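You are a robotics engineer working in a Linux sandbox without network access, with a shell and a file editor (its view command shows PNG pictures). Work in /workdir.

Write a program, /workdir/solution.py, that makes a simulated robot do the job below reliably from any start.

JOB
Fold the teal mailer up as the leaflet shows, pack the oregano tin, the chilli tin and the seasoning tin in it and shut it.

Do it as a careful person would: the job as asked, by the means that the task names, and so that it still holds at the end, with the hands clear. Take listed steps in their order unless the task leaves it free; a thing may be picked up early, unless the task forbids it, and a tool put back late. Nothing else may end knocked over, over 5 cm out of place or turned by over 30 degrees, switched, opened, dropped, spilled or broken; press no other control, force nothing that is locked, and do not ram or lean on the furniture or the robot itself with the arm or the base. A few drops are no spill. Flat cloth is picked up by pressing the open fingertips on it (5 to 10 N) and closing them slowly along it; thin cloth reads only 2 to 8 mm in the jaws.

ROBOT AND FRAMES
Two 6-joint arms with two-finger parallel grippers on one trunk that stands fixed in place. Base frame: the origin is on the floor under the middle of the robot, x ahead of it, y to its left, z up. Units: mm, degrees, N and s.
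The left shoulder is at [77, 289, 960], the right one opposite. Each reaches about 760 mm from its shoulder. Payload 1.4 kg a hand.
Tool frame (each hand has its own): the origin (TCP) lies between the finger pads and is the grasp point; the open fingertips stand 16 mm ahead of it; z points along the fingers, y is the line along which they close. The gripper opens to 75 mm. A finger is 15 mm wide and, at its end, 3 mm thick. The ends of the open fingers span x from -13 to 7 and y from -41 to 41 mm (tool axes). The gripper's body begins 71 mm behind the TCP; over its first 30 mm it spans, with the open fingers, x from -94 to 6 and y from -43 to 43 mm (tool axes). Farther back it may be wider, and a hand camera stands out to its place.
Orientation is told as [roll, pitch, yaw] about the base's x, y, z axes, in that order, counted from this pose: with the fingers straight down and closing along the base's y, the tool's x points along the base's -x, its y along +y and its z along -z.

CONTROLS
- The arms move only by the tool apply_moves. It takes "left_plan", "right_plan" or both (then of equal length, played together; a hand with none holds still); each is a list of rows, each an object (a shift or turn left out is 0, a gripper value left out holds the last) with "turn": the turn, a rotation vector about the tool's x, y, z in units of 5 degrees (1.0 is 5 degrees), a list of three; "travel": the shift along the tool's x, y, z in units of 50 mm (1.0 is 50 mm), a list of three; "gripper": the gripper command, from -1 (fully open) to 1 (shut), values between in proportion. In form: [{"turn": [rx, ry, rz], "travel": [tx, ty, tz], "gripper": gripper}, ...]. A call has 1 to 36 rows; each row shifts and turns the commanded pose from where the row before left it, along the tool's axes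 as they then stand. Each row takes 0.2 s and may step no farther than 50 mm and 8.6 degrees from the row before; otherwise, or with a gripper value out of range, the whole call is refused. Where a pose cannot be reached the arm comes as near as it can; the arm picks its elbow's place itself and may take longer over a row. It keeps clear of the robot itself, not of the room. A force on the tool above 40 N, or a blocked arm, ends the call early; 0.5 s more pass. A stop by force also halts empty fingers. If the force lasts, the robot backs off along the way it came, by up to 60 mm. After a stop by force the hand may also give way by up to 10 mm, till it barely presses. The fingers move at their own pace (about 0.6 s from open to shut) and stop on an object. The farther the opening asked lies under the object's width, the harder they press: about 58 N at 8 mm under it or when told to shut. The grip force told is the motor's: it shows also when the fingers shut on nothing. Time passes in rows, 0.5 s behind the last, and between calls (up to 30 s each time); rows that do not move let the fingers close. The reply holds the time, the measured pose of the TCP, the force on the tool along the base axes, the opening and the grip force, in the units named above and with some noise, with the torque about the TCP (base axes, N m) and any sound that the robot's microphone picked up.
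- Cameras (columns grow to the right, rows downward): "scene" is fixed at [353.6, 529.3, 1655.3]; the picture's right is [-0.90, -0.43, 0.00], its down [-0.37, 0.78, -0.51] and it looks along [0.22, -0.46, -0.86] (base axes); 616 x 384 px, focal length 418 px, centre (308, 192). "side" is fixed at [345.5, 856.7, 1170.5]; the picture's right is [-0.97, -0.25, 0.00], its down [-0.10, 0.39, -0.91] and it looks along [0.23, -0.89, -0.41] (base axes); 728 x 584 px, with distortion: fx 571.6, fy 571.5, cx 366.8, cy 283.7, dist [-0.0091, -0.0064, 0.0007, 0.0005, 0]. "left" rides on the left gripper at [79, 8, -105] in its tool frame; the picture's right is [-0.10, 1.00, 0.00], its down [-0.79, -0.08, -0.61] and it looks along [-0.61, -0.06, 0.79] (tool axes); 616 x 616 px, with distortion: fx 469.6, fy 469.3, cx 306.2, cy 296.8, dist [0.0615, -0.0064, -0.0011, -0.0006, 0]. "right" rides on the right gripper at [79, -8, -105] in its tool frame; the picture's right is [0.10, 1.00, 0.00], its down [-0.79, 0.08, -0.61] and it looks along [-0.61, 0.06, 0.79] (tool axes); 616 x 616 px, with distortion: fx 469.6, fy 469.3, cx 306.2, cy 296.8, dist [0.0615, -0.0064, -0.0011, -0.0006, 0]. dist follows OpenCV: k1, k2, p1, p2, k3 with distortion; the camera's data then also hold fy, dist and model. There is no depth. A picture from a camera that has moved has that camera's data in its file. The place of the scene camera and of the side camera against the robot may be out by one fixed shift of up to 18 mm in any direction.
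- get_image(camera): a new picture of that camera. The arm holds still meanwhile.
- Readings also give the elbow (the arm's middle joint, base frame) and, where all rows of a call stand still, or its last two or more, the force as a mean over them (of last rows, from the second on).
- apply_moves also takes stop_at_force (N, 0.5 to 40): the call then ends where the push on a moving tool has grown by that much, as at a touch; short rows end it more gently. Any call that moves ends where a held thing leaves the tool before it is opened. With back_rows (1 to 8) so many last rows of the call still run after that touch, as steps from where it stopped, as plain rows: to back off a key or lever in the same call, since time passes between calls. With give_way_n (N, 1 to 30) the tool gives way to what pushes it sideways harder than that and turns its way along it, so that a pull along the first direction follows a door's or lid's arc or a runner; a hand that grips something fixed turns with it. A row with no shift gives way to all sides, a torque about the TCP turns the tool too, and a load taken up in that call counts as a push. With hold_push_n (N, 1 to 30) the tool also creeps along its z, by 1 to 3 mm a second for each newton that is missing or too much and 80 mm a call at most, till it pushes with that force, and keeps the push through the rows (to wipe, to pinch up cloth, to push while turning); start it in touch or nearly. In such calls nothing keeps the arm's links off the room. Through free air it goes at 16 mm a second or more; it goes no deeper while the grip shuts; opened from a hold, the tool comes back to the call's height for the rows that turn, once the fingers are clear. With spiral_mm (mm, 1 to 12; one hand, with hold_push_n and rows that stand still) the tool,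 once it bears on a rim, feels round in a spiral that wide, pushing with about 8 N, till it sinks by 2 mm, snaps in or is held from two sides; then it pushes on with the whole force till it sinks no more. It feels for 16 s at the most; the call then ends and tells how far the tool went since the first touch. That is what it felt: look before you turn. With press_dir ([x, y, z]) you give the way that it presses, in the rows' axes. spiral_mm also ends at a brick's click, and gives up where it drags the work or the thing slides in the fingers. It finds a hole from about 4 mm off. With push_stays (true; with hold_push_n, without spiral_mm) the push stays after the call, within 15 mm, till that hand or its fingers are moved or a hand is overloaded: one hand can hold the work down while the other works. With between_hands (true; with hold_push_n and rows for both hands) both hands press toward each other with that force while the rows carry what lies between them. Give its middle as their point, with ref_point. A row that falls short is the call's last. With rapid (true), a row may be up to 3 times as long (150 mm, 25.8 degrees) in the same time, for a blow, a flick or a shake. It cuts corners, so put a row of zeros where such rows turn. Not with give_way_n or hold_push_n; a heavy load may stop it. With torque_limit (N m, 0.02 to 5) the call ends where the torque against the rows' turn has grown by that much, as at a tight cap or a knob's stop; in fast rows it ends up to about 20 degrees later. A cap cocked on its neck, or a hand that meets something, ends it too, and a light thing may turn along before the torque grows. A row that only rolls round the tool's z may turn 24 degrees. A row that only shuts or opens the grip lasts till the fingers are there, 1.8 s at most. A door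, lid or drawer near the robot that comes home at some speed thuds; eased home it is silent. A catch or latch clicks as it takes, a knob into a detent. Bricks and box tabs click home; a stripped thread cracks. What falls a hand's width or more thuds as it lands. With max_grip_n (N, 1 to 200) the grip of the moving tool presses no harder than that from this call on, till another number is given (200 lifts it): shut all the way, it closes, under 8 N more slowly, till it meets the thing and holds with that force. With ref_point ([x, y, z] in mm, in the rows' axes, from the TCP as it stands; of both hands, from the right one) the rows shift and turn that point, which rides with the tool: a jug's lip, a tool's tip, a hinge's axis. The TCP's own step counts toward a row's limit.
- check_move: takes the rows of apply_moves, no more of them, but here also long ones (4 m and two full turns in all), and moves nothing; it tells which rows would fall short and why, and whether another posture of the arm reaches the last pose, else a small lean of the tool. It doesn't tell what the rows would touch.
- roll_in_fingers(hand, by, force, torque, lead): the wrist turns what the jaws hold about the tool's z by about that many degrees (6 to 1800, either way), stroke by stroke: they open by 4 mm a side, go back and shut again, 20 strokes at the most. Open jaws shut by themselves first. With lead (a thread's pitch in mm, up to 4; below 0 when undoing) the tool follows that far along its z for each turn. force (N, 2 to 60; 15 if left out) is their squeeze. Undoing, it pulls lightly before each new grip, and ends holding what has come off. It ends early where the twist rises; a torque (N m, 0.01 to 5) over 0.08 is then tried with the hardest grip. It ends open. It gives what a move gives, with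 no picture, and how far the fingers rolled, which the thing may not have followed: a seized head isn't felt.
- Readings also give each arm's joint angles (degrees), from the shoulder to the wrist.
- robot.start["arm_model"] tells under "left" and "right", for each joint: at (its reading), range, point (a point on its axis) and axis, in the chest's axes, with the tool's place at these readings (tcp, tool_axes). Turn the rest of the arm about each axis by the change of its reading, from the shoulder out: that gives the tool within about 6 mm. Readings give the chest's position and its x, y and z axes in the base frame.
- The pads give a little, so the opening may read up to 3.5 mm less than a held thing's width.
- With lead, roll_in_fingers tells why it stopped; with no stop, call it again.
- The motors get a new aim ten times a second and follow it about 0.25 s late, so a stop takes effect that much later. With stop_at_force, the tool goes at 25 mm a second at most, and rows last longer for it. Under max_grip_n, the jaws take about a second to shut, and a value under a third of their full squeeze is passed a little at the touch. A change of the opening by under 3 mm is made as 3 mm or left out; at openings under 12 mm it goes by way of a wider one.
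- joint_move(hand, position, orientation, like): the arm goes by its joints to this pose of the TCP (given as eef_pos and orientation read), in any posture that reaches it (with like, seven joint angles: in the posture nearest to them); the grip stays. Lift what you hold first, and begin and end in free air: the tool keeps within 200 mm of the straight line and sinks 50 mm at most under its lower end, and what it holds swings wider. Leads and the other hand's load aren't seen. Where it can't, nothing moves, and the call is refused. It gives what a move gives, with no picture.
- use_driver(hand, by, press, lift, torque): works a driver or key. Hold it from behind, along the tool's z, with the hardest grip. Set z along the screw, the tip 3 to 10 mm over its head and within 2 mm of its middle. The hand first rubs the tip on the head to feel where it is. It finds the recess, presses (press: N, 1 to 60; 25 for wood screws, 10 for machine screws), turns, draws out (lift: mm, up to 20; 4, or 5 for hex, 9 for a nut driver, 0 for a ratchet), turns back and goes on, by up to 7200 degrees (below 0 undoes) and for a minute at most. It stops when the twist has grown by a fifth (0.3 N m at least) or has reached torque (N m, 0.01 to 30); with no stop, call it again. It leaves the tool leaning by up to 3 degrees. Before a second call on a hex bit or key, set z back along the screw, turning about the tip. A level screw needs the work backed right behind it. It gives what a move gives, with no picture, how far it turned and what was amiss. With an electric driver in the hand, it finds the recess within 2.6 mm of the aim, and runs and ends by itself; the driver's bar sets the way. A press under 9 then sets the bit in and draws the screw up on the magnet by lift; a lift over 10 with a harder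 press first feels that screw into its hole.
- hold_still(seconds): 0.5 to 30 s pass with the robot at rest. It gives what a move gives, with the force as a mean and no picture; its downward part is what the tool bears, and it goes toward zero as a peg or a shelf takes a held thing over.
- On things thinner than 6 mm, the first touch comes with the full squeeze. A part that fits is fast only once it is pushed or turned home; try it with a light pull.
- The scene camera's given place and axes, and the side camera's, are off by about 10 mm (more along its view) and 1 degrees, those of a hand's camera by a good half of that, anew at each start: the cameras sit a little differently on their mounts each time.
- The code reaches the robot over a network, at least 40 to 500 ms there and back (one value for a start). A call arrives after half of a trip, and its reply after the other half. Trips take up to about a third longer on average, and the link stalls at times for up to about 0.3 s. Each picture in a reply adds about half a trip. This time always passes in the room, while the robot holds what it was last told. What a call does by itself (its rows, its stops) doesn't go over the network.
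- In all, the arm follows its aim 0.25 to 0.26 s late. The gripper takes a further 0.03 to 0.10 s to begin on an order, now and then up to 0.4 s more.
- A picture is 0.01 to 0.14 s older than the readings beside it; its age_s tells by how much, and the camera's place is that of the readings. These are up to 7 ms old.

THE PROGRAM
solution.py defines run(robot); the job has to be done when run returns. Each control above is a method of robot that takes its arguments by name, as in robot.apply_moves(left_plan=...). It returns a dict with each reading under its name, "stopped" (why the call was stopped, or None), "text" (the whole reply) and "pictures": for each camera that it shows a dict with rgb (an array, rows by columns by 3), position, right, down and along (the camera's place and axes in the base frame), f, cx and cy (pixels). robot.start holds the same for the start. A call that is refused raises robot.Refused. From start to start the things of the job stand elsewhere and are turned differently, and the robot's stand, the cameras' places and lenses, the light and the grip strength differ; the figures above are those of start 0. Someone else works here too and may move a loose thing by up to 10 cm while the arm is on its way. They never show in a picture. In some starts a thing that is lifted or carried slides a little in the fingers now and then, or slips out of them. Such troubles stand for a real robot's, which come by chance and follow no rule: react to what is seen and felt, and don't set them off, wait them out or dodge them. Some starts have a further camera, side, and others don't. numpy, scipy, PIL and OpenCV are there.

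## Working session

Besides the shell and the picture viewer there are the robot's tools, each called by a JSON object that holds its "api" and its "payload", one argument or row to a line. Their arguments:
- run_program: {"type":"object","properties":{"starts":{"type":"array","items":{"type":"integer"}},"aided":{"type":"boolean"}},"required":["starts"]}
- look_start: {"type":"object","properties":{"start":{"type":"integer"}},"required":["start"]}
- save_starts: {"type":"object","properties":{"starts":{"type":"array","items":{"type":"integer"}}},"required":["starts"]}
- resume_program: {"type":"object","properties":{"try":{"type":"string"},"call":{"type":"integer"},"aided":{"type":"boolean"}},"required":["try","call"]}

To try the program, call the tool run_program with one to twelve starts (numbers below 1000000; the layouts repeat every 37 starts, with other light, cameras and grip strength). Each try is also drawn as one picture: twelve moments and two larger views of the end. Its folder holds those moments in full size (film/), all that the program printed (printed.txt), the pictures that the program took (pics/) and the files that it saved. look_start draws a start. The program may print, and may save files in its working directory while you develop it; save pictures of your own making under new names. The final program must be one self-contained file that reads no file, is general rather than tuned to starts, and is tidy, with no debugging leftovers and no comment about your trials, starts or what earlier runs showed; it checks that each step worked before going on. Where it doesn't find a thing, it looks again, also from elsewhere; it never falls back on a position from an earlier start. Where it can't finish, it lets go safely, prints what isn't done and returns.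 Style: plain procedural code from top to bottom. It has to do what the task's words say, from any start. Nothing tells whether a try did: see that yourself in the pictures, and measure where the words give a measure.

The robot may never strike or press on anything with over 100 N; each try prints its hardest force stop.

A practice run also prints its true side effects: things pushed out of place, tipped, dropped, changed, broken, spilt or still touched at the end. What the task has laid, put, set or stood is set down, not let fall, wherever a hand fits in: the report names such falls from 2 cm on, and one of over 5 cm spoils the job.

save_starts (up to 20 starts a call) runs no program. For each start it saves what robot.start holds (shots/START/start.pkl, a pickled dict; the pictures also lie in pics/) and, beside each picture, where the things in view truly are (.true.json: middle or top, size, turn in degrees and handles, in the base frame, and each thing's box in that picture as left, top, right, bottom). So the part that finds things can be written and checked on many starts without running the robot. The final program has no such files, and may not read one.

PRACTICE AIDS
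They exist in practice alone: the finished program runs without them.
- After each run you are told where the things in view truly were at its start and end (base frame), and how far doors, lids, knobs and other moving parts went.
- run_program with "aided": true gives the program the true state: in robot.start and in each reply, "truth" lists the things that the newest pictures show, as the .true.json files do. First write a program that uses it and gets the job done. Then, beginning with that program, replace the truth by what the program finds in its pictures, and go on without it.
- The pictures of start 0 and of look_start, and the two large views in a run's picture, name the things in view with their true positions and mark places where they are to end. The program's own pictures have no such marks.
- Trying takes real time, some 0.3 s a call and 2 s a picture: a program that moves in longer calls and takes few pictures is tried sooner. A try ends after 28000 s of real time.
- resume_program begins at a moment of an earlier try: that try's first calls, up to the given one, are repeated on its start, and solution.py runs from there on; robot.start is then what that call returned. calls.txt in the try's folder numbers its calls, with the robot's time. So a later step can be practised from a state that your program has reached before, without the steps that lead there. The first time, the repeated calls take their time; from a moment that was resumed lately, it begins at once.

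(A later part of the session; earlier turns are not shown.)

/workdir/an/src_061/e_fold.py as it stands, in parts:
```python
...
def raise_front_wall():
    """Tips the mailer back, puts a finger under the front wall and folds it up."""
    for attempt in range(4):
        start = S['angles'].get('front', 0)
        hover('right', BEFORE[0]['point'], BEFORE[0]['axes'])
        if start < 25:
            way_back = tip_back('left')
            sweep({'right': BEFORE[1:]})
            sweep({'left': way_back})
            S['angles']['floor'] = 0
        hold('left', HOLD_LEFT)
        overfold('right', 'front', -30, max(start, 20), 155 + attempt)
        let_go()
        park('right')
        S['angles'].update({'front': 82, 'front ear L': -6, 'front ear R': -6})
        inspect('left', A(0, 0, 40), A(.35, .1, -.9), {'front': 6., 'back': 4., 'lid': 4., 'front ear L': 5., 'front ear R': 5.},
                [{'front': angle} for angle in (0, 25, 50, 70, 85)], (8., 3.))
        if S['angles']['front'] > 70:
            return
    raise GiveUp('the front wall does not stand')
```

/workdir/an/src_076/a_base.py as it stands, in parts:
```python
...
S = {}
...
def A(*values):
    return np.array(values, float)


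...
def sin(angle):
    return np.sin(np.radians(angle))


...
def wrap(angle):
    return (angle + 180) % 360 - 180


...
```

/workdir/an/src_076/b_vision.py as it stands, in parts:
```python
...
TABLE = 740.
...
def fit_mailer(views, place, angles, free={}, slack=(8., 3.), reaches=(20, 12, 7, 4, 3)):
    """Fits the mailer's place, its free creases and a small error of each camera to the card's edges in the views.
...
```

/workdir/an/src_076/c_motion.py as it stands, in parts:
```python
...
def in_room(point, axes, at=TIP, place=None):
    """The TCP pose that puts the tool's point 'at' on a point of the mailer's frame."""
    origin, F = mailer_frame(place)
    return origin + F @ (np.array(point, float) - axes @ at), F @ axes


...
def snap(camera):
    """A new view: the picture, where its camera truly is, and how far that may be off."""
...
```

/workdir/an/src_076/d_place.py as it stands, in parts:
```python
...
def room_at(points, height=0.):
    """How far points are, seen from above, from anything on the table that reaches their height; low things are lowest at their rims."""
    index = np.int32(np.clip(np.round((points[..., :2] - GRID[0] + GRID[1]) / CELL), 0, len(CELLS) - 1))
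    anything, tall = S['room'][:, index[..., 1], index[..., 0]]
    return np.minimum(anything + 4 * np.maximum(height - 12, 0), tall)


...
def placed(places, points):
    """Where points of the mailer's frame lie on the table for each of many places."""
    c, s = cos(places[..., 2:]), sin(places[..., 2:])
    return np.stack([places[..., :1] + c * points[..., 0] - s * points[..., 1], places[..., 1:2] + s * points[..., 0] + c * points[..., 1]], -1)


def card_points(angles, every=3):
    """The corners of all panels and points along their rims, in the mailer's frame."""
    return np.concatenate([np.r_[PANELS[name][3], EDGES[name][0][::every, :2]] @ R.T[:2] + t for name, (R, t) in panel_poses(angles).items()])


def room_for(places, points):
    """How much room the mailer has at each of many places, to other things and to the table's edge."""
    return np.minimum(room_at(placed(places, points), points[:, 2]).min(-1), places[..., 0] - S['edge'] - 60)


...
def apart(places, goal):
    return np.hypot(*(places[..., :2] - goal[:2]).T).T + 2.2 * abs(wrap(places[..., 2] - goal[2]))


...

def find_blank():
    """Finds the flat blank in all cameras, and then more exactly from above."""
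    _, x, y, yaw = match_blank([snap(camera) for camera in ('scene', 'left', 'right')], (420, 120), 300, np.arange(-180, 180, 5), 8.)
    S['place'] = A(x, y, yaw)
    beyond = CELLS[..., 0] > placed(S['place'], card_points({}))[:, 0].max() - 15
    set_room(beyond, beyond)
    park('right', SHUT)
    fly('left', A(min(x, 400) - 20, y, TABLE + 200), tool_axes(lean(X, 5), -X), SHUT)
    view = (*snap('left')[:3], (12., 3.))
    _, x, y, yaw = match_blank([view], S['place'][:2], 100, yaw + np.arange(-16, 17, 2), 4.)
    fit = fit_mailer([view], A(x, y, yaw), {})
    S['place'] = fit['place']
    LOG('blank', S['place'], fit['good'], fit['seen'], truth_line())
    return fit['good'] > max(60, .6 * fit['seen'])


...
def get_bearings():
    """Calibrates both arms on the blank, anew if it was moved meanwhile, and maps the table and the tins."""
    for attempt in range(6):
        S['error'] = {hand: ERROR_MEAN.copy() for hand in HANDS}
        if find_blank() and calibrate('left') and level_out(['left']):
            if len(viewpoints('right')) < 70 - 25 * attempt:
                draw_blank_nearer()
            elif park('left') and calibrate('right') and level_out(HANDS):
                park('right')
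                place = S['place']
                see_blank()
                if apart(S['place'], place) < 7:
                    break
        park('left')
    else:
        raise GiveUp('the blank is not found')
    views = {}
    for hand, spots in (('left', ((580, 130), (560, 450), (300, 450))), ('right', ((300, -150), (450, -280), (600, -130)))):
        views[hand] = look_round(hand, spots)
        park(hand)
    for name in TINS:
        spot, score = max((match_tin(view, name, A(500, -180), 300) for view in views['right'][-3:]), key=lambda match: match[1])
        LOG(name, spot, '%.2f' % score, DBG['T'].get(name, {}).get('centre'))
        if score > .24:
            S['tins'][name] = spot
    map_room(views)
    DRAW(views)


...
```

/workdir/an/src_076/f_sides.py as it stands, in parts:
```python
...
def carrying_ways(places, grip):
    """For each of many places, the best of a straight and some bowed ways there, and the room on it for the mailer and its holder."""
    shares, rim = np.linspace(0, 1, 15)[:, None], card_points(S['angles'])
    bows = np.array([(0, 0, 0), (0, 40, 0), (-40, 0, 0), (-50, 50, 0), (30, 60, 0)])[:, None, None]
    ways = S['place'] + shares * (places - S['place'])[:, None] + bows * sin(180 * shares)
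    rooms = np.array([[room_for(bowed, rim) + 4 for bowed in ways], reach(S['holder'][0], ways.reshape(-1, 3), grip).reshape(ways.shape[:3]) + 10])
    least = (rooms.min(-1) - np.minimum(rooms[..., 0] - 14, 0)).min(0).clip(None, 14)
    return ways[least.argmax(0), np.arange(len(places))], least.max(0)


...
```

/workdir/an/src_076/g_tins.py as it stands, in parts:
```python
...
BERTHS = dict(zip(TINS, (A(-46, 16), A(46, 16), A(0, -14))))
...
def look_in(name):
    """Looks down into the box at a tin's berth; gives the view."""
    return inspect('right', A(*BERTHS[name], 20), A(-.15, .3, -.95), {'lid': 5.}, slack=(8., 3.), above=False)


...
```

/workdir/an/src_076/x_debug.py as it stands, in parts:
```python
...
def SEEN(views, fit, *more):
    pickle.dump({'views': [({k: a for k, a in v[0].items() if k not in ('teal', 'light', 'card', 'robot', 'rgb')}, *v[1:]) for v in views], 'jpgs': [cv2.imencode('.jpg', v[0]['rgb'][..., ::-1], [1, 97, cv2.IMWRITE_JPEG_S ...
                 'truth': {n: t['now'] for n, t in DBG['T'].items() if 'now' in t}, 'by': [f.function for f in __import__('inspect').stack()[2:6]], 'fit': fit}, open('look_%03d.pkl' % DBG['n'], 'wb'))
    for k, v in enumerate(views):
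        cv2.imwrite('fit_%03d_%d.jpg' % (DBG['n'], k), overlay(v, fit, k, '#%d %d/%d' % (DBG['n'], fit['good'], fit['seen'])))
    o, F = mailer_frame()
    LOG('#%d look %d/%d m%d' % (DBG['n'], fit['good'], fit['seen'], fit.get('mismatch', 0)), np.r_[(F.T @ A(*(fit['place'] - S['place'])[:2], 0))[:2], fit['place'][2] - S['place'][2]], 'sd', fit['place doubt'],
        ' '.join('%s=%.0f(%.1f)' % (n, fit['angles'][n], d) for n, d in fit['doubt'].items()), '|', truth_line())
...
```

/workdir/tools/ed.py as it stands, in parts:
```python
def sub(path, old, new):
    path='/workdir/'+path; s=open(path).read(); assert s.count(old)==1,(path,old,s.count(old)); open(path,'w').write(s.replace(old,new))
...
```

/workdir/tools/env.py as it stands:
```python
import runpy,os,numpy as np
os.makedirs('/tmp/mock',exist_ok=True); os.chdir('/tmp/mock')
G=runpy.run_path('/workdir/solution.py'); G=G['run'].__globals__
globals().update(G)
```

```bash
cd /workdir && cat > /tmp/e.py <<'E'
exec(open('/workdir/tools/ed.py').read())
sub('src/d_place.py','''def find_blank():
    """Finds the flat blank in all cameras, and then more exactly from above."""''','''def find_blank(aside):
    """Finds the flat blank in all cameras, and then more exactly from above and so far to its left."""''')
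sub('src/d_place.py',"A(min(x, 400) - 20, y, TABLE + 200)","A(min(x, 400) - 20, y + aside, TABLE + 200)")
sub('src/d_place.py',"view = (*snap('left')[:3], (12., 3.))","view = (*snap('left')[:3], (12., 4.))")
sub('src/d_place.py',"fit = fit_mailer([view], A(x, y, yaw), {})","fit = fit_mailer([view], A(x, y, yaw), {}, slack=(40., 6.), reaches=(30, 20, 12, 7, 4, 3))")
sub('src/d_place.py',"if find_blank() and","if find_blank(50 * sin(120 * attempt)) and")
sub('src/f_sides.py','''shares, rim = np.linspace(0, 1, 15)[:, None], card_points(S['angles'])''','''shares, rim = np.linspace(0, 1, 25)[:, None], card_points(S['angles'])''')
sub('src/f_sides.py','''(-50, 50, 0), (30, 60, 0)])''','''(-50, 50, 0), (30, 60, 0), (-20, 90, 0)])''')
sub('src/f_sides.py','''    rooms = np.array([[room_for(bowed, rim) + 4 for bowed in ways], reach''','''    rooms = np.array([[room_for(bowed, rim, 14 * sin(180 * shares[:, 0]) ** .5) + 4 for bowed in ways],
                      reach''')
sub('src/d_place.py','''def room_for(places, points):
    """How much room the mailer has at each of many places, to other things and to the table's edge."""
    return np.minimum(room_at(placed(places, points), points[:, 2]).min(-1), places''','''def room_for(places, points, berth=0.):
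    """How much room the mailer has at each of many places, to the table's edge and, beyond a berth, to other things."""
    return np.minimum(room_at(placed(places, points), points[:, 2]).min(-1) - berth, places''')
E
python3 /tmp/e.py; grep -n "def put_tin" -B6 -A26 src/g_tins.py; grep -n "def carrying_ways" -A32 src/f_sides.py; cat tools/plan.py | head -80
```

```text
106-
107-def look_in(name):
108-    """Looks down into the box at a tin's berth; gives the view."""
109-    return inspect('right', A(*BERTHS[name], 20), A(-.15, .3, -.95), {'lid': 5.}, slack=(8., 3.), above=False)
110-
111-
112:def put_tin(name, slant):
113-    """Sets the held tin down on the floor of the box; it is let go only when it has got there."""
114-    for _ in range(4):
115-        own = np.clip(slant, SLANT - 4, SLANT + 3)
116-        tilt, w = abs(slant - own), packing_step(name, 105, own)
117-        hover('right', w['point'], w['axes'], None, PAD)
118-        if not holds_tin():
119-            return
120-        p, R = in_room((*BERTHS[name], 7 + 23.5 * sin(tilt) + 9 * cos(tilt)), w['axes'], PAD)
121-        aim = settle('right', p + 24 * Z, R) - 24 * Z
122-        above = lambda: true_pose('right', *reading('right'))[0][2] - p[2]
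123-        if above() < 34:
124-            move({'right': [(*bearing('right', aim, R, -2 * Z), None, 5)]})
125-        LOG('   above %.1f' % above())
126-        if above() < 9:
127-            move({'right': [(aim, R, opening(57), 5)]})
128-        sweep({'right': [w]})
129-        if not holds_tin():
130-            return
131-        look_in(name)
132-    raise GiveUp('the %s does not go into the box' % name)
133-
134-
135-def packed(name, slack):
136-    """Whether a tin lies near enough to its berth."""
137-    return np.linalg.norm(S['tins'][name] - placed(S['place'], BERTHS[name][None])[0]) < slack
138-
84:def carrying_ways(places, grip):
85-    """For each of many places, the best of a straight and some bowed ways there, and the room on it for the mailer and its holder."""
86-    shares, rim = np.linspace(0, 1, 25)[:, None], card_points(S['angles'])
87-    bows = np.array([(0, 0, 0), (0, 40, 0), (-40, 0, 0), (-50, 50, 0), (30, 60, 0), (-20, 90, 0)])[:, None, None]
88-    ways = S['place'] + shares * (places - S['place'])[:, None] + bows * sin(180 * shares)
89-    rooms = np.array([[room_for(bowed, rim, 14 * sin(180 * shares[:, 0]) ** .5) + 4 for bowed in ways],
90-                      reach(S['holder'][0], ways.reshape(-1, 3), grip).reshape(ways.shape[:3]) + 10])
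91-    least = (rooms.min(-1) - np.minimum(rooms[..., 0] - 14, 0)).min(0).clip(None, 14)
92-    return ways[least.argmax(0), np.arange(len(places))], least.max(0)
93-
94-
95-def make_way(hand, plans, then={}):
96-    """Slides the held mailer to where a hand can best follow one of these plans and, if it can be, what comes then; tells which."""
97-    holder, point, axes, _ = S['holder']
98-    places, grip = np.r_[S['place'][None], PLACES], holding_path(point, axes)
99-    base = fitness(places, {holder: grip}).clip(None, 14)
100-    rooms = np.array([np.minimum(base, reach(hand, places, plan)) for plan in plans])
101-    liking = 7 * (np.arange(len(places)) == 0) - .012 * apart(places, S['place'])
102-    liking += sum(.6 * reach(next_hand, places, plan).clip(0, 12) for next_hand, plan in then.items())
103-    few = np.argsort(-rooms.max(0) - liking)[:250]
104-    ways, room = carrying_ways(places[few], grip)
105-    best = np.argmax(np.minimum(rooms.max(0)[few], room) + liking[few])
106-    LOG('make_way', hand, rooms[:, few[best]].argmax(), places[few[best]], '%.1f way %.1f' % (rooms[:, few[best]].max(), room[best]), (ways[best][7] - (ways[best][0] + ways[best][-1]) / 2)[:2].round(), __import__('inspect').stack()[1].function)
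107-    if few[best]:
108-        park(OTHER[holder])
109-        carry(ways[best])
110-        look_side(OTHER[holder], {})
111-    return rooms[:, few[best]].argmax()
112-
113-
114-def take_hold(hand, wall, stopgap):
115-    """Takes a wall in a hand, unless it has one; where there is no room for that, another grip moves the mailer first."""
116-    path = gripping_path(hand, wall)
"""usage: plan.py START... -- fast kinematic run of the stages after the layout, printing where make_way goes"""
import sys,pickle,collections,inspect as _i,io
from multiprocessing import Pool
exec(open('/workdir/tools/env.py').read().replace('globals().update(G)',''))
globals().update({k:v for k,v in G.items() if not k.startswith('__')})
from scipy.spatial.transform import Rotation as Rot
rooms=pickle.load(open('/workdir/an/rooms.pkl','rb')); L=pickle.load(open('/workdir/an/layouts.pkl','rb'))
def body(p,R):
    P=p+HAND_POINTS@R.T; return np.maximum(P[:,0]-168,800-P[:,2]).min()/2
def one(s):
    out=[]; st=pickle.load(open(f'/workdir/shots/{s}/start.pkl','rb')); T=L[s]; cur=['']
    class Robot:
        class Refused(Exception): pass
        def __init__(self): self.start=st; self.pose={h:reading(h,st) for h in HANDS}; self.w={h:75. for h in HANDS}; self.n=0; self.tins={n:np.array(T[n]['centre'][:2]) for n in TINS}; self.held=None
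        def reply(self):
            r={'stopped':None,'text':'','time':0,'pictures':{}}
            for h,(p,R) in self.pose.items():
                r[h+'_eef_pos']=p.tolist(); r[h+'_orientation']=Rot.from_matrix(R@np.diag([-1.,1,-1])).as_euler('xyz',degrees=True).tolist(); r[h+'_force']=[0,0,0]; r[h+'_width']=self.w[h]; r[h+'_grasp_force']=30*bool(self.held)
            return r
        def apply_moves(self,left_plan=None,right_plan=None,**k):
            self.n+=1; fs=[]; f=sys._getframe()
            while f: fs.append(f.f_code.co_name); f=f.f_back
            for h,plan in (('left',left_plan),('right',right_plan)):
                if not plan: continue
                p,R=self.pose[h]; worst=(99,)
                for i,row in enumerate(plan):
                    t=np.array(row['travel'])*50; v=np.array(row['turn'])*5; assert np.linalg.norm(t)<=50 and np.linalg.norm(v)<=8.6
                    p=p+R@t; R=R@turn(v); q,m=inverse(h,p,R); worst=min(worst,(round(float(min(m,body(p,R)))),'body' if body(p,R)<m else q.round().tolist()),key=lambda a:a[0])
                    if 'gripper' in row:
                        self.w[h]=(1-row['gripper'])*37.5
                        if self.w[h]<1 and 'grip_wall' in fs: self.w[h]=9 if S['angles'].get('outer '+h[0].upper(),0)>80 else 2.5
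                if worst[0]<0: out.append('   !! %s %s %s'%(h,worst,'<'.join(n for n in fs[1:6] if n not in('move','sweep'))))
                self.pose[h]=(p,R)
            p,R=true_pose('right',*self.pose['right']); pad=p+R@PAD
            for n,c in self.tins.items():
                if self.held==n or (np.linalg.norm(pad[:2]-c)<8 and pad[2]<770 and 'pack' in fs):
                    self.held=n if self.w['right']<50 else None
                    if self.held: self.w['right']=45; self.tins[n]=pad[:2]
            return dict(self.reply(),text='click'*('roll_side' in fs))
        def hold_still(self,seconds): return self.reply()
    r=Robot(); begin(r); S['error']={h:ERROR_MEAN*0 for h in HANDS}; cnt=collections.Counter()
    def look(hand,free={},guesses=({},),slack=0):
        fs=[]; f=sys._getframe()
        while f: fs.append(f.f_code.co_name); f=f.f_back
        A_=S['angles']
        for n in free: A_.setdefault(n,0.)
        if 'prise' in fs: cnt['p']+=1; A_.update({'lid':5*cnt['p']-5.})
        elif 'tip_back' in fs: A_['floor']=10
        elif 'make_way' in fs: pass
        elif 'see_lid' in fs: A_.update(guesses[-1])
        elif 'shut_lid' in fs and 'tuck_in' not in fs and 'look_lid' not in fs: A_.update(guesses[-1])
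        elif 'build_side' in fs:
            if any(n.startswith('outer') for n in guesses[-1]): A_.update(guesses[0] if len(guesses)==4 else guesses[-1])
            if 'back' in guesses[-1]: A_['back']=86
        return True
    def spot_tin(view,name,near,reach): S['tins'][name]=r.tins[name].copy(); return True
    def log(*a):
        if a[0] in('make_way','grasp') or (a[0]=='   fly' and float(a[4][5:])>2): out.append(' '.join(map(str,a)))
    nop=lambda *a,**k:None
    G.update(believe=look,snap=nop,spot_tin=spot_tin,LOG=log,show=nop,save_state=nop,truth_line=lambda:'',follow_holder=lambda:S.update(rest=reading(S['holder'][0])),given=lambda p:np.zeros(3),
             swing=lambda hand,path,most,shift=0:braced(hand,path))
    if os.environ.get('FAST'):
        def fly(hand,p,R,grip=None):
            r.pose[hand]=S['aim'][hand]=p,R
            if grip is not None: r.w[hand]=(1-grip)*37.5
            S['reply']=r.reply(); return True
        def survey(hand,*a): G['park'](hand)
        G.update(fly=fly,survey=survey)
    def drawn(name,real=draw_tin):
        out.append('   !! draw '+name); r.tins[name]=r.tins[name]-25*unit(r.tins[name]-(60,-300)); real(name)
    G.update(draw_tin=drawn)
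    edge,taken,tall=rooms[s]; set_room(taken,tall); S.update(edge=edge,tins={n:c.copy() for n,c in r.tins.items()})
    m=T['teal mailer']; S['place']=A(*m['centre'][:2],m['yaw']); sc=fitness(PLACES,wall_plans()); S['place']=PLACES[np.argmax(np.minimum(sc,24)-.015*apart(PLACES,S['place']))]
    out.append('#### %d edge %d start %s'%(s,edge,S['place'])); park('left',SHUT); park('right',SHUT)
    for name,(_,step) in list(zip(NAMES,STEPS))[2:]:
        out.append('= '+name)
        try: step()
        except GiveUp as e: out.append('FAILED %r'%e); break
    return '\n'.join(out)+'\ncalls %d'%r.n
if __name__=='__main__':
```

```bash
cd /workdir && cat > /tmp/e.py <<'E'
exec(open('/workdir/tools/ed.py').read())
sub('src/d_place.py',"    return np.hypot(*(places[..., :2] - goal[:2]).T).T + 2.2 * abs(wrap(places[..., 2] - goal[2]))",
 "    return np.linalg.norm((places - goal)[..., :2], axis=-1) + 2.2 * abs(wrap((places - goal)[..., 2]))")
sub('src/f_sides.py','''    rooms = np.array([[room_for(bowed, rim, 14 * sin(180 * shares[:, 0]) ** .5) + 4 for bowed in ways],
''','''    berths = np.minimum(apart(ways, S['place']), apart(ways, places[:, None])).clip(0, 42) / 3
    rooms = np.array([[room_for(bowed, rim, berth) + 4 for bowed, berth in zip(ways, berths)],
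''')
sub('src/f_sides.py',"ways[best][7]","ways[best][12]")
sub('src/g_tins.py','''    for _ in range(4):
        own = np.clip''','''    for attempt in range(4):
        own = np.clip''')
sub('src/g_tins.py','''            return
        p, R = in_room((*BERTHS''','''            return
        if not attempt and not box_in_place():
            look_in(name)
            continue
        p, R = in_room((*BERTHS''')
sub('src/g_tins.py','''def put_tin(''','''def box_in_place():
    """Whether the right hand, from where it is, sees the box where it stood."""
    view = snap('right')
    fit = fit_mailer([view], S['place'], S['angles'], {'lid': 4.})
    SEEN([view], fit)
    return fit['good'] > .5 * fit['seen'] and apart(fit['place'], S['place']) < 14


def put_tin(''')
E
python3 /tmp/e.py; tools/mk.sh; tail -5 tools/plan.py; (time FAST=1 OMP_NUM_THREADS=1 timeout 550 python3 tools/plan.py $(seq 0 17)) > /tmp/plan_new.txt 2>&1; grep -c make_way /tmp/plan_new.txt; grep -E '####|!!|FAIL|real|Error' /tmp/plan_new.txt | cut -c1-150 | head -70; grep make_way /tmp/plan_new.txt | awk '{for(i=1;i<=NF;i++) if($i=="way" && ($(i+1)<8 || $(i-1)<6)) print}' | head -40
```

```text
        except GiveUp as e: out.append('FAILED %r'%e); break
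    return '\n'.join(out)+'\ncalls %d'%r.n
if __name__=='__main__':
    with Pool(int(os.environ.get("J",min(2,len(sys.argv)-1)))) as p:
        for t in p.imap(one,list(map(int,sys.argv[1:]))): print(t,flush=True)
0
TypeError: 'NoneType' object is not subscriptable
TypeError: 'NoneType' object is not subscriptable
real	0m24.439s
```

```bash
cd /workdir && sed -i 's/G.update(believe=look,/G.update(box_in_place=lambda:True,believe=look,/' tools/plan.py && (time FAST=1 OMP_NUM_THREADS=1 timeout 570 python3 tools/plan.py $(seq 0 36)) > /tmp/plan_new.txt 2>&1; grep -c make_way /tmp/plan_new.txt; awk '/####/{h=$2} /!!|FAIL|real|Error/{print h, $0} /make_way/{for(i=1;i<=NF;i++) if($i=="way" && ($(i+1)<8 || $(i-1)<6)) print h, $0}' /tmp/plan_new.txt | cut -c1-150| head -70; grep -c '####' /tmp/plan_new.txt
```

```text
524
10 make_way right 0 [350. 330. -74.] 1.5 way 11.5 [0. 0.] lift_side
18 make_way right 0 [365. 315. -74.] 5.4 way 14.0 [0. 0.] lift_side
22    !! draw oregano tin
27 real	9m30.013s
28
```

{"api": "run_program", "payload": {
  "starts": [162,163,164,168,171,173,174,175,176,177]
}}

```text
start 162: the program ran to its end; ended at 1531 s after 646 calls; force stops 0; side effects: none; picture: runs/077_start162/film.png
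truly, at the start (base frame, mm): teal mailer middle [417.0, 236.0, 741.0], turned -113.0 degrees; oregano tin middle [510.0, -122.0, 753.0], turned -136.0 degrees; teal mailer inside top [421.0, 235.0, 743.0], turned -113.0 degrees; chilli tin middle [557.0, -185.0, 753.0], turned -153.0 degrees; seasoning tin middle [603.0, -247.0, 753.0], turned -139.0 degrees; teal mailer right front ear middle [288.0, 159.0, 741.0], turned to -0.0 degrees (shut 90.0, open 0.0); teal mailer right outer wall middle [366.0, 117.0, 741.0], turned to -0.0 degrees (shut 90.0, open 0.0); teal mailer right wall top middle [353.0, 85.0, 741.0], turned to 0.0 degrees (shut 90.0, open 0.0); teal mailer right inner wall middle [340.0, 53.0, 741.0], turned to 0.0 degrees (shut 90.0, open 0.0); teal mailer front wall middle [334.0, 272.0, 741.0], turned to 0.0 degrees (shut 90.0, open 0.0); teal mailer right back ear middle [452.0, 90.0, 741.0], turned to 0.0 degrees (shut 90.0, open 0.0); teal mailer back wall middle [500.0, 201.0, 741.0], turned to -0.0 degrees (shut 90.0, open 0.0); teal mailer right lid wing middle [540.0, 65.0, 741.0], turned to 0.0 degrees (shut 90.0, open 0.0); teal mailer left front ear middle [382.0, 383.0, 741.0], turned to -0.0 degrees (shut 90.0, open 0.0); teal mailer left outer wall middle [467.0, 356.0, 741.0], turned to -0.0 degrees (shut 90.0, open 0.0); teal mailer lid middle [582.0, 167.0, 741.0], turned to -0.0 degrees (shut 90.0, open 0.0)
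truly, at the end (base frame, mm): teal mailer middle [394.0, 109.0, 741.0], turned -75.0 degrees; oregano tin middle [396.0, 157.0, 752.0], turned -144.0 degrees; teal mailer inside top [398.0, 110.0, 743.0], turned -75.0 degrees; chilli tin middle [417.0, 68.0, 752.0], turned -150.0 degrees; seasoning tin middle [374.0, 103.0, 752.0], turned -130.0 degrees; teal mailer left wall top middle [369.0, 200.0, 805.0], turned to 81.8 degrees (shut 90.0, open 0.0); teal mailer left outer wall middle [368.0, 204.0, 773.0], turned to 89.6 degrees (shut 90.0, open 0.0); teal mailer left back ear middle [400.0, 209.0, 771.0], turned to 89.5 degrees (shut 90.0, open 0.0); teal mailer left inner wall middle [370.0, 197.0, 774.0], turned to 97.4 degrees (shut 90.0, open 0.0); teal mailer left front ear middle [337.0, 192.0, 772.0], turned to 89.5 degrees (shut 90.0, open 0.0); teal mailer left lid wing middle [372.0, 193.0, 779.0], turned to 90.2 degrees (shut 90.0, open 0.0); narrow packing tray middle [557.0, -185.0, 745.0], turned -143.0 degrees; letter p block middle [532.0, 733.0, 753.0], turned -98.0 degrees; teal mailer lid middle [395.0, 109.0, 802.0], turned to 91.3 degrees (shut 90.0, open 0.0); letter r block middle [594.0, 705.0, 753.0], turned -176.0 degrees; teal mailer back wall middle [451.0, 124.0, 773.0], turned to 91.0 degrees (shut 90.0, open 0.0)
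truly, parts that move: teal mailer right front ear turns from 90 (shut) to 0 (open) degrees: -0 at the start, -27.8 to 160.6 on the way, 89.5 at the end; teal mailer right outer wall turns from 90 (shut) to 0 (open) degrees: -0 at the start, -0 to 90.6 on the way, 89.6 at the end; teal mailer right wall top turns from 90 (shut) to 0 (open) degrees: 0 at the start, -0.7 to 98 on the way, 81.9 at the end; teal mailer right inner wall turns from 90 (shut) to 0 (open) degrees: 0 at the start, -0.5 to 110.8 on the way, 97.4 at the end; teal mailer front wall turns from 90 (shut) to 0 (open) degrees: 0 at the start, 0 to 146.3 on the way, 89.3 at the end; teal mailer right back ear turns from 90 (shut) to 0 (open) degrees: 0 at the start, -22.3 to 144 on the way, 89.5 at the end; teal mailer back wall turns from 90 (shut) to 0 (open) degrees: -0 at the start, -0 to 144.4 on the way, 91 at the end; teal mailer right lid wing turns from 90 (shut) to 0 (open) degrees: 0 at the start, 0 to 152.7 on the way, 89.1 at the end
The mailer is folded, packed and shut.

start 163: the program ran to its end; ended at 1635 s after 667 calls; force stops 0; side effects: none; picture: runs/077_start163/film.png
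truly, at the start (base frame, mm): teal mailer middle [436.0, 163.0, 741.0], turned -67.0 degrees; oregano tin middle [488.0, -137.0, 753.0], turned 179.0 degrees; teal mailer inside top [439.0, 165.0, 743.0], turned -67.0 degrees; chilli tin middle [477.0, -214.0, 753.0], turned 162.0 degrees; seasoning tin middle [466.0, -291.0, 753.0], turned 176.0 degrees; teal mailer front wall middle [352.0, 128.0, 741.0], turned to 0.0 degrees (shut 90.0, open 0.0); teal mailer left front ear middle [307.0, 241.0, 741.0], turned to -0.0 degrees (shut 90.0, open 0.0); teal mailer left outer wall middle [386.0, 283.0, 741.0], turned to -0.0 degrees (shut 90.0, open 0.0); narrow packing tray middle [477.0, -214.0, 745.0], turned 172.0 degrees; teal mailer left wall top middle [372.0, 315.0, 741.0], turned to 0.0 degrees (shut 90.0, open 0.0); teal mailer right front ear middle [400.0, 17.0, 741.0], turned to -0.0 degrees (shut 90.0, open 0.0); teal mailer back wall middle [519.0, 198.0, 741.0], turned to -0.0 degrees (shut 90.0, open 0.0); teal mailer right outer wall middle [486.0, 43.0, 741.0], turned to -0.0 degrees (shut 90.0, open 0.0); teal mailer left back ear middle [471.0, 309.0, 741.0], turned to 0.0 degrees (shut 90.0, open 0.0); teal mailer left inner wall middle [359.0, 347.0, 741.0], turned to 0.0 degrees (shut 90.0, open 0.0); teal mailer right wall top middle [499.0, 11.0, 741.0], turned to 0.0 degrees (shut 90.0, open 0.0)
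truly, at the end (base frame, mm): teal mailer middle [375.0, 52.0, 741.0], turned -76.0 degrees; oregano tin middle [379.0, 99.0, 752.0], turned 169.0 degrees; teal mailer inside top [379.0, 53.0, 743.0], turned -76.0 degrees; chilli tin middle [401.0, 14.0, 752.0], turned 161.0 degrees; seasoning tin middle [356.0, 44.0, 752.0], turned 179.0 degrees; narrow packing tray middle [477.0, -214.0, 745.0], turned 172.0 degrees; teal mailer left wall top middle [351.0, 144.0, 805.0], turned to 81.4 degrees (shut 90.0, open 0.0); teal mailer left outer wall middle [351.0, 147.0, 773.0], turned to 89.6 degrees (shut 90.0, open 0.0); teal mailer left back ear middle [383.0, 152.0, 771.0], turned to 89.5 degrees (shut 90.0, open 0.0); teal mailer left inner wall middle [352.0, 140.0, 775.0], turned to 97.9 degrees (shut 90.0, open 0.0); teal mailer left lid wing middle [354.0, 137.0, 779.0], turned to 89.1 degrees (shut 90.0, open 0.0); teal mailer left front ear middle [319.0, 136.0, 772.0], turned to 89.5 degrees (shut 90.0, open 0.0); teal mailer right front ear middle [366.0, -49.0, 772.0], turned to 89.5 degrees (shut 90.0, open 0.0); teal mailer right wall top middle [398.0, -40.0, 805.0], turned to 81.9 degrees (shut 90.0, open 0.0); teal mailer right outer wall middle [399.0, -44.0, 773.0], turned to 89.6 degrees (shut 90.0, open 0.0); teal mailer right inner wall middle [397.0, -37.0, 774.0], turned to 97.3 degrees (shut 90.0, open 0.0)
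truly, parts that move: teal mailer front wall turns from 90 (shut) to 0 (open) degrees: 0 at the start, 0 to 143.8 on the way, 89.2 at the end; teal mailer left front ear turns from 90 (shut) to 0 (open) degrees: -0 at the start, -20.8 to 154.9 on the way, 89.5 at the end; teal mailer left outer wall turns from 90 (shut) to 0 (open) degrees: -0 at the start, -0 to 90.4 on the way, 89.6 at the end; teal mailer left wall top turns from 90 (shut) to 0 (open) degrees: 0 at the start, 0 to 99.6 on the way, 81.4 at the end; teal mailer right front ear turns from 90 (shut) to 0 (open) degrees: -0 at the start, -20.8 to 148.7 on the way, 89.5 at the end; teal mailer back wall turns from 90 (shut) to 0 (open) degrees: -0 at the start, -0 to 145.8 on the way, 91.2 at the end; teal mailer right outer wall turns from 90 (shut) to 0 (open) degrees: -0 at the start, -0 to 90.4 on the way, 89.6 at the end; teal mailer left back ear turns from 90 (shut) to 0 (open) degrees: 0 at the start, -26.4 to 150.1 on the way, 89.5 at the end
The mailer is folded, packed and shut.

start 164: the program ran to its end; ended at 1454 s after 631 calls; force stops 0; side effects: none; picture: runs/077_start164/film.png
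truly, at the start (base frame, mm): teal mailer middle [404.0, 169.0, 741.0], turned -121.0 degrees; oregano tin middle [505.0, -140.0, 753.0], turned -94.0 degrees; teal mailer inside top [407.0, 167.0, 743.0], turned -121.0 degrees; chilli tin middle [581.0, -156.0, 753.0], turned -111.0 degrees; seasoning tin middle [658.0, -171.0, 753.0], turned -97.0 degrees; teal mailer right front ear middle [264.0, 112.0, 741.0], turned to -0.0 degrees (shut 90.0, open 0.0); teal mailer right inner wall middle [300.0, -1.0, 741.0], turned to 0.0 degrees (shut 90.0, open 0.0); teal mailer right back ear middle [417.0, 20.0, 741.0], turned to 0.0 degrees (shut 90.0, open 0.0); teal mailer right outer wall middle [336.0, 58.0, 741.0], turned to -0.0 degrees (shut 90.0, open 0.0); teal mailer right wall top middle [318.0, 28.0, 741.0], turned to 0.0 degrees (shut 90.0, open 0.0); teal mailer right lid wing middle [500.0, -18.0, 741.0], turned to 0.0 degrees (shut 90.0, open 0.0); teal mailer front wall middle [326.0, 216.0, 741.0], turned to 0.0 degrees (shut 90.0, open 0.0); narrow packing tray middle [581.0, -156.0, 745.0], turned -101.0 degrees; teal mailer back wall middle [481.0, 122.0, 741.0], turned to -0.0 degrees (shut 90.0, open 0.0); teal mailer left front ear middle [390.0, 319.0, 741.0], turned to -0.0 degrees (shut 90.0, open 0.0); teal mailer lid middle [557.0, 76.0, 741.0], turned to -0.0 degrees (shut 90.0, open 0.0)
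truly, at the end (base frame, mm): teal mailer middle [399.0, 64.0, 741.0], turned -66.0 degrees; oregano tin middle [398.0, 113.0, 752.0], turned -90.0 degrees; teal mailer inside top [402.0, 66.0, 743.0], turned -66.0 degrees; chilli tin middle [431.0, 29.0, 752.0], turned -105.0 degrees; seasoning tin middle [384.0, 57.0, 752.0], turned -85.0 degrees; teal mailer left wall top middle [360.0, 151.0, 805.0], turned to 82.6 degrees (shut 90.0, open 0.0); teal mailer left back ear middle [389.0, 164.0, 771.0], turned to 89.5 degrees (shut 90.0, open 0.0); teal mailer left outer wall middle [358.0, 154.0, 773.0], turned to 89.6 degrees (shut 90.0, open 0.0); teal mailer left inner wall middle [361.0, 147.0, 774.0], turned to 96.7 degrees (shut 90.0, open 0.0); teal mailer left lid wing middle [363.0, 144.0, 779.0], turned to 89.1 degrees (shut 90.0, open 0.0); teal mailer left front ear middle [329.0, 137.0, 772.0], turned to 89.5 degrees (shut 90.0, open 0.0); teal mailer right front ear middle [407.0, -36.0, 772.0], turned to 89.5 degrees (shut 90.0, open 0.0); narrow packing tray middle [581.0, -155.0, 745.0], turned -101.0 degrees; teal mailer right wall top middle [438.0, -23.0, 805.0], turned to 85.5 degrees (shut 90.0, open 0.0); teal mailer right outer wall middle [439.0, -26.0, 773.0], turned to 89.6 degrees (shut 90.0, open 0.0); teal mailer right inner wall middle [436.0, -19.0, 774.0], turned to 93.8 degrees (shut 90.0, open 0.0)
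truly, parts that move: teal mailer right front ear turns from 90 (shut) to 0 (open) degrees: -0 at the start, -27.9 to 151.7 on the way, 89.5 at the end; teal mailer right inner wall turns from 90 (shut) to 0 (open) degrees: 0 at the start, 0 to 112.3 on the way, 93.8 at the end; teal mailer right back ear turns from 90 (shut) to 0 (open) degrees: 0 at the start, -25.7 to 150.6 on the way, 89.5 at the end; teal mailer right outer wall turns from 90 (shut) to 0 (open) degrees: -0 at the start, -0 to 90.4 on the way, 89.6 at the end; teal mailer right wall top turns from 90 (shut) to 0 (open) degrees: 0 at the start, -0.1 to 98.4 on the way, 85.5 at the end; teal mailer right lid wing turns from 90 (shut) to 0 (open) degrees: 0 at the start, 0 to 150.7 on the way, 89.1 at the end; teal mailer front wall turns from 90 (shut) to 0 (open) degrees: 0 at the start, 0 to 146.9 on the way, 89.2 at the end; teal mailer back wall turns from 90 (shut) to 0 (open) degrees: -0 at the start, -0 to 145.6 on the way, 91.2 at the end
The mailer is folded, packed and shut.

start 168: the program ran to its end; ended at 1851 s after 659 calls; force stops 0; side effects: none; picture: runs/077_start168/film.png
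truly, at the start (base frame, mm): teal mailer middle [327.0, 234.0, 741.0], turned -112.0 degrees; oregano tin middle [565.0, -231.0, 753.0], turned 38.0 degrees; teal mailer inside top [331.0, 233.0, 743.0], turned -112.0 degrees; chilli tin middle [525.0, -164.0, 753.0], turned 21.0 degrees; seasoning tin middle [485.0, -97.0, 753.0], turned 35.0 degrees; teal mailer back wall middle [411.0, 200.0, 741.0], turned to -0.0 degrees (shut 90.0, open 0.0); teal mailer right outer wall middle [278.0, 114.0, 741.0], turned to -0.0 degrees (shut 90.0, open 0.0); teal mailer right back ear middle [364.0, 88.0, 741.0], turned to 0.0 degrees (shut 90.0, open 0.0); teal mailer front wall middle [243.0, 268.0, 741.0], turned to 0.0 degrees (shut 90.0, open 0.0); teal mailer right wall top middle [264.0, 81.0, 741.0], turned to 0.0 degrees (shut 90.0, open 0.0); teal mailer right front ear middle [198.0, 156.0, 741.0], turned to -0.0 degrees (shut 90.0, open 0.0); teal mailer lid middle [493.0, 166.0, 741.0], turned to -0.0 degrees (shut 90.0, open 0.0); teal mailer left outer wall middle [376.0, 354.0, 741.0], turned to -0.0 degrees (shut 90.0, open 0.0); teal mailer left back ear middle [455.0, 312.0, 741.0], turned to 0.0 degrees (shut 90.0, open 0.0); teal mailer right inner wall middle [251.0, 50.0, 741.0], turned to 0.0 degrees (shut 90.0, open 0.0); teal mailer right lid wing middle [452.0, 64.0, 741.0], turned to 0.0 degrees (shut 90.0, open 0.0)
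truly, at the end (base frame, mm): teal mailer middle [417.0, 91.0, 741.0], turned -61.0 degrees; oregano tin middle [414.0, 140.0, 752.0], turned 65.0 degrees; teal mailer inside top [421.0, 93.0, 743.0], turned -61.0 degrees; chilli tin middle [459.0, 63.0, 752.0], turned 41.0 degrees; seasoning tin middle [404.0, 82.0, 752.0], turned 42.0 degrees; teal mailer left wall top middle [371.0, 174.0, 804.0], turned to 90.5 degrees (shut 90.0, open 0.0); teal mailer left back ear middle [399.0, 189.0, 771.0], turned to 89.5 degrees (shut 90.0, open 0.0); teal mailer left outer wall middle [369.0, 177.0, 773.0], turned to 89.6 degrees (shut 90.0, open 0.0); teal mailer left inner wall middle [373.0, 170.0, 773.0], turned to 88.9 degrees (shut 90.0, open 0.0); teal mailer left lid wing middle [375.0, 167.0, 779.0], turned to 89.1 degrees (shut 90.0, open 0.0); teal mailer left front ear middle [342.0, 158.0, 772.0], turned to 89.5 degrees (shut 90.0, open 0.0); narrow packing tray middle [525.0, -164.0, 745.0], turned 31.0 degrees; letter p block middle [532.0, 783.0, 753.0], turned -98.0 degrees; teal mailer lid middle [417.0, 91.0, 802.0], turned to 91.1 degrees (shut 90.0, open 0.0); teal mailer back wall middle [468.0, 119.0, 773.0], turned to 91.2 degrees (shut 90.0, open 0.0); letter r block middle [594.0, 755.0, 753.0], turned -176.0 degrees
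truly, parts that move: teal mailer back wall turns from 90 (shut) to 0 (open) degrees: -0 at the start, -0 to 146.8 on the way, 91.2 at the end; teal mailer right outer wall turns from 90 (shut) to 0 (open) degrees: -0 at the start, -0 to 90.4 on the way, 89.6 at the end; teal mailer right back ear turns from 90 (shut) to 0 (open) degrees: 0 at the start, -27.9 to 147.2 on the way, 89.5 at the end; teal mailer front wall turns from 90 (shut) to 0 (open) degrees: 0 at the start, 0 to 146.9 on the way, 89.2 at the end; teal mailer right wall top turns from 90 (shut) to 0 (open) degrees: 0 at the start, 0 to 98.9 on the way, 85.4 at the end; teal mailer right front ear turns from 90 (shut) to 0 (open) degrees: -0 at the start, -27.9 to 151.1 on the way, 89.5 at the end; teal mailer lid turns from 90 (shut) to 0 (open) degrees: -0 at the start, -35.7 to 91.1 on the way, 91.1 at the end; teal mailer left outer wall turns from 90 (shut) to 0 (open) degrees: -0 at the start, -0 to 90.4 on the way, 89.6 at the end
The mailer is folded, packed and shut.

start 171: the program ran to its end; ended at 1633 s after 674 calls; force stops 0; side effects: none; picture: runs/077_start171/film.png
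truly, at the start (base frame, mm): teal mailer middle [388.0, 127.0, 741.0], turned 172.0 degrees; oregano tin middle [502.0, -242.0, 753.0], turned 178.0 degrees; teal mailer inside top [387.0, 123.0, 743.0], turned 172.0 degrees; chilli tin middle [490.0, -319.0, 753.0], turned 161.0 degrees; seasoning tin middle [477.0, -396.0, 753.0], turned 175.0 degrees; teal mailer right back ear middle [256.0, 55.0, 741.0], turned to 0.0 degrees (shut 90.0, open 0.0); teal mailer right lid wing middle [254.0, -36.0, 741.0], turned to 0.0 degrees (shut 90.0, open 0.0); teal mailer right outer wall middle [259.0, 145.0, 741.0], turned to -0.0 degrees (shut 90.0, open 0.0); teal mailer back wall middle [376.0, 38.0, 741.0], turned to -0.0 degrees (shut 90.0, open 0.0); teal mailer right wall top middle [224.0, 150.0, 741.0], turned to -0.0 degrees (shut 90.0, open 0.0); teal mailer right inner wall middle [191.0, 154.0, 741.0], turned to -0.0 degrees (shut 90.0, open 0.0); teal mailer lid middle [364.0, -50.0, 741.0], turned to -0.0 degrees (shut 90.0, open 0.0); teal mailer right front ear middle [280.0, 232.0, 741.0], turned to -0.0 degrees (shut 90.0, open 0.0); teal mailer tuck flap middle [352.0, -135.0, 741.0], turned to -0.0 degrees (shut 90.0, open 0.0); teal mailer front wall middle [400.0, 217.0, 741.0], turned to 0.0 degrees (shut 90.0, open 0.0); teal mailer left back ear middle [496.0, 23.0, 741.0], turned to 0.0 degrees (shut 90.0, open 0.0)
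truly, at the end (base frame, mm): teal mailer middle [397.0, 59.0, 741.0], turned -74.0 degrees; oregano tin middle [398.0, 111.0, 752.0], turned -171.0 degrees; teal mailer inside top [401.0, 61.0, 743.0], turned -74.0 degrees; chilli tin middle [429.0, 21.0, 752.0], turned -177.0 degrees; seasoning tin middle [384.0, 53.0, 752.0], turned -155.0 degrees; narrow packing tray middle [490.0, -319.0, 745.0], turned 171.0 degrees; letter p block middle [532.0, 633.0, 753.0], turned -98.0 degrees; teal mailer left wall top middle [370.0, 151.0, 805.0], turned to 87.6 degrees (shut 90.0, open 0.0); teal mailer left outer wall middle [369.0, 154.0, 773.0], turned to 89.6 degrees (shut 90.0, open 0.0); letter z block middle [532.0, 697.0, 753.0], turned -170.0 degrees; teal mailer left back ear middle [401.0, 160.0, 771.0], turned to 89.5 degrees (shut 90.0, open 0.0); letter r block middle [594.0, 605.0, 753.0], turned -176.0 degrees; teal mailer left inner wall middle [371.0, 147.0, 774.0], turned to 91.7 degrees (shut 90.0, open 0.0); teal mailer left front ear middle [338.0, 141.0, 772.0], turned to 89.5 degrees (shut 90.0, open 0.0); teal mailer left lid wing middle [373.0, 143.0, 779.0], turned to 89.1 degrees (shut 90.0, open 0.0); letter a block middle [594.0, 665.0, 753.0], turned 168.0 degrees
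truly, parts that move: teal mailer right back ear turns from 90 (shut) to 0 (open) degrees: 0 at the start, -10.9 to 142.6 on the way, 89.5 at the end; teal mailer right lid wing turns from 90 (shut) to 0 (open) degrees: 0 at the start, 0 to 150.7 on the way, 89.4 at the end; teal mailer right outer wall turns from 90 (shut) to 0 (open) degrees: -0 at the start, -0 to 90.4 on the way, 89.6 at the end; teal mailer back wall turns from 90 (shut) to 0 (open) degrees: -0 at the start, -0 to 146.9 on the way, 91.1 at the end; teal mailer right wall top turns from 90 (shut) to 0 (open) degrees: -0 at the start, -0 to 98.8 on the way, 81.7 at the end; teal mailer right inner wall turns from 90 (shut) to 0 (open) degrees: -0 at the start, -0 to 110.9 on the way, 97.6 at the end; teal mailer lid turns from 90 (shut) to 0 (open) degrees: -0 at the start, -37.2 to 91.2 on the way, 91.2 at the end; teal mailer right front ear turns from 90 (shut) to 0 (open) degrees: -0 at the start, -23.9 to 150.9 on the way, 89.5 at the end
The mailer is folded, packed and shut.

start 173: the program ran to its end; ended at 1515 s after 633 calls; force stops 0; side effects: none; picture: runs/077_start173/film.png
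truly, at the start (base frame, mm): teal mailer middle [407.0, 233.0, 741.0], turned -32.0 degrees; oregano tin middle [590.0, -89.0, 753.0], turned 170.0 degrees; teal mailer inside top [409.0, 236.0, 743.0], turned -32.0 degrees; chilli tin middle [567.0, -164.0, 753.0], turned 153.0 degrees; seasoning tin middle [544.0, -238.0, 753.0], turned 167.0 degrees; teal mailer front wall middle [358.0, 157.0, 741.0], turned to 0.0 degrees (shut 90.0, open 0.0); teal mailer left front ear middle [257.0, 222.0, 741.0], turned to -0.0 degrees (shut 90.0, open 0.0); teal mailer left outer wall middle [297.0, 303.0, 741.0], turned to -0.0 degrees (shut 90.0, open 0.0); teal mailer left wall top middle [267.0, 321.0, 741.0], turned to -0.0 degrees (shut 90.0, open 0.0); teal mailer back wall middle [455.0, 310.0, 741.0], turned to -0.0 degrees (shut 90.0, open 0.0); teal mailer right front ear middle [461.0, 93.0, 741.0], turned to -0.0 degrees (shut 90.0, open 0.0); teal mailer left back ear middle [352.0, 373.0, 741.0], turned to 0.0 degrees (shut 90.0, open 0.0); teal mailer left inner wall middle [238.0, 340.0, 741.0], turned to -0.0 degrees (shut 90.0, open 0.0); teal mailer right outer wall middle [516.0, 163.0, 741.0], turned to -0.0 degrees (shut 90.0, open 0.0); teal mailer right wall top middle [546.0, 145.0, 741.0], turned to 0.0 degrees (shut 90.0, open 0.0); teal mailer right back ear middle [557.0, 243.0, 741.0], turned to 0.0 degrees (shut 90.0, open 0.0)
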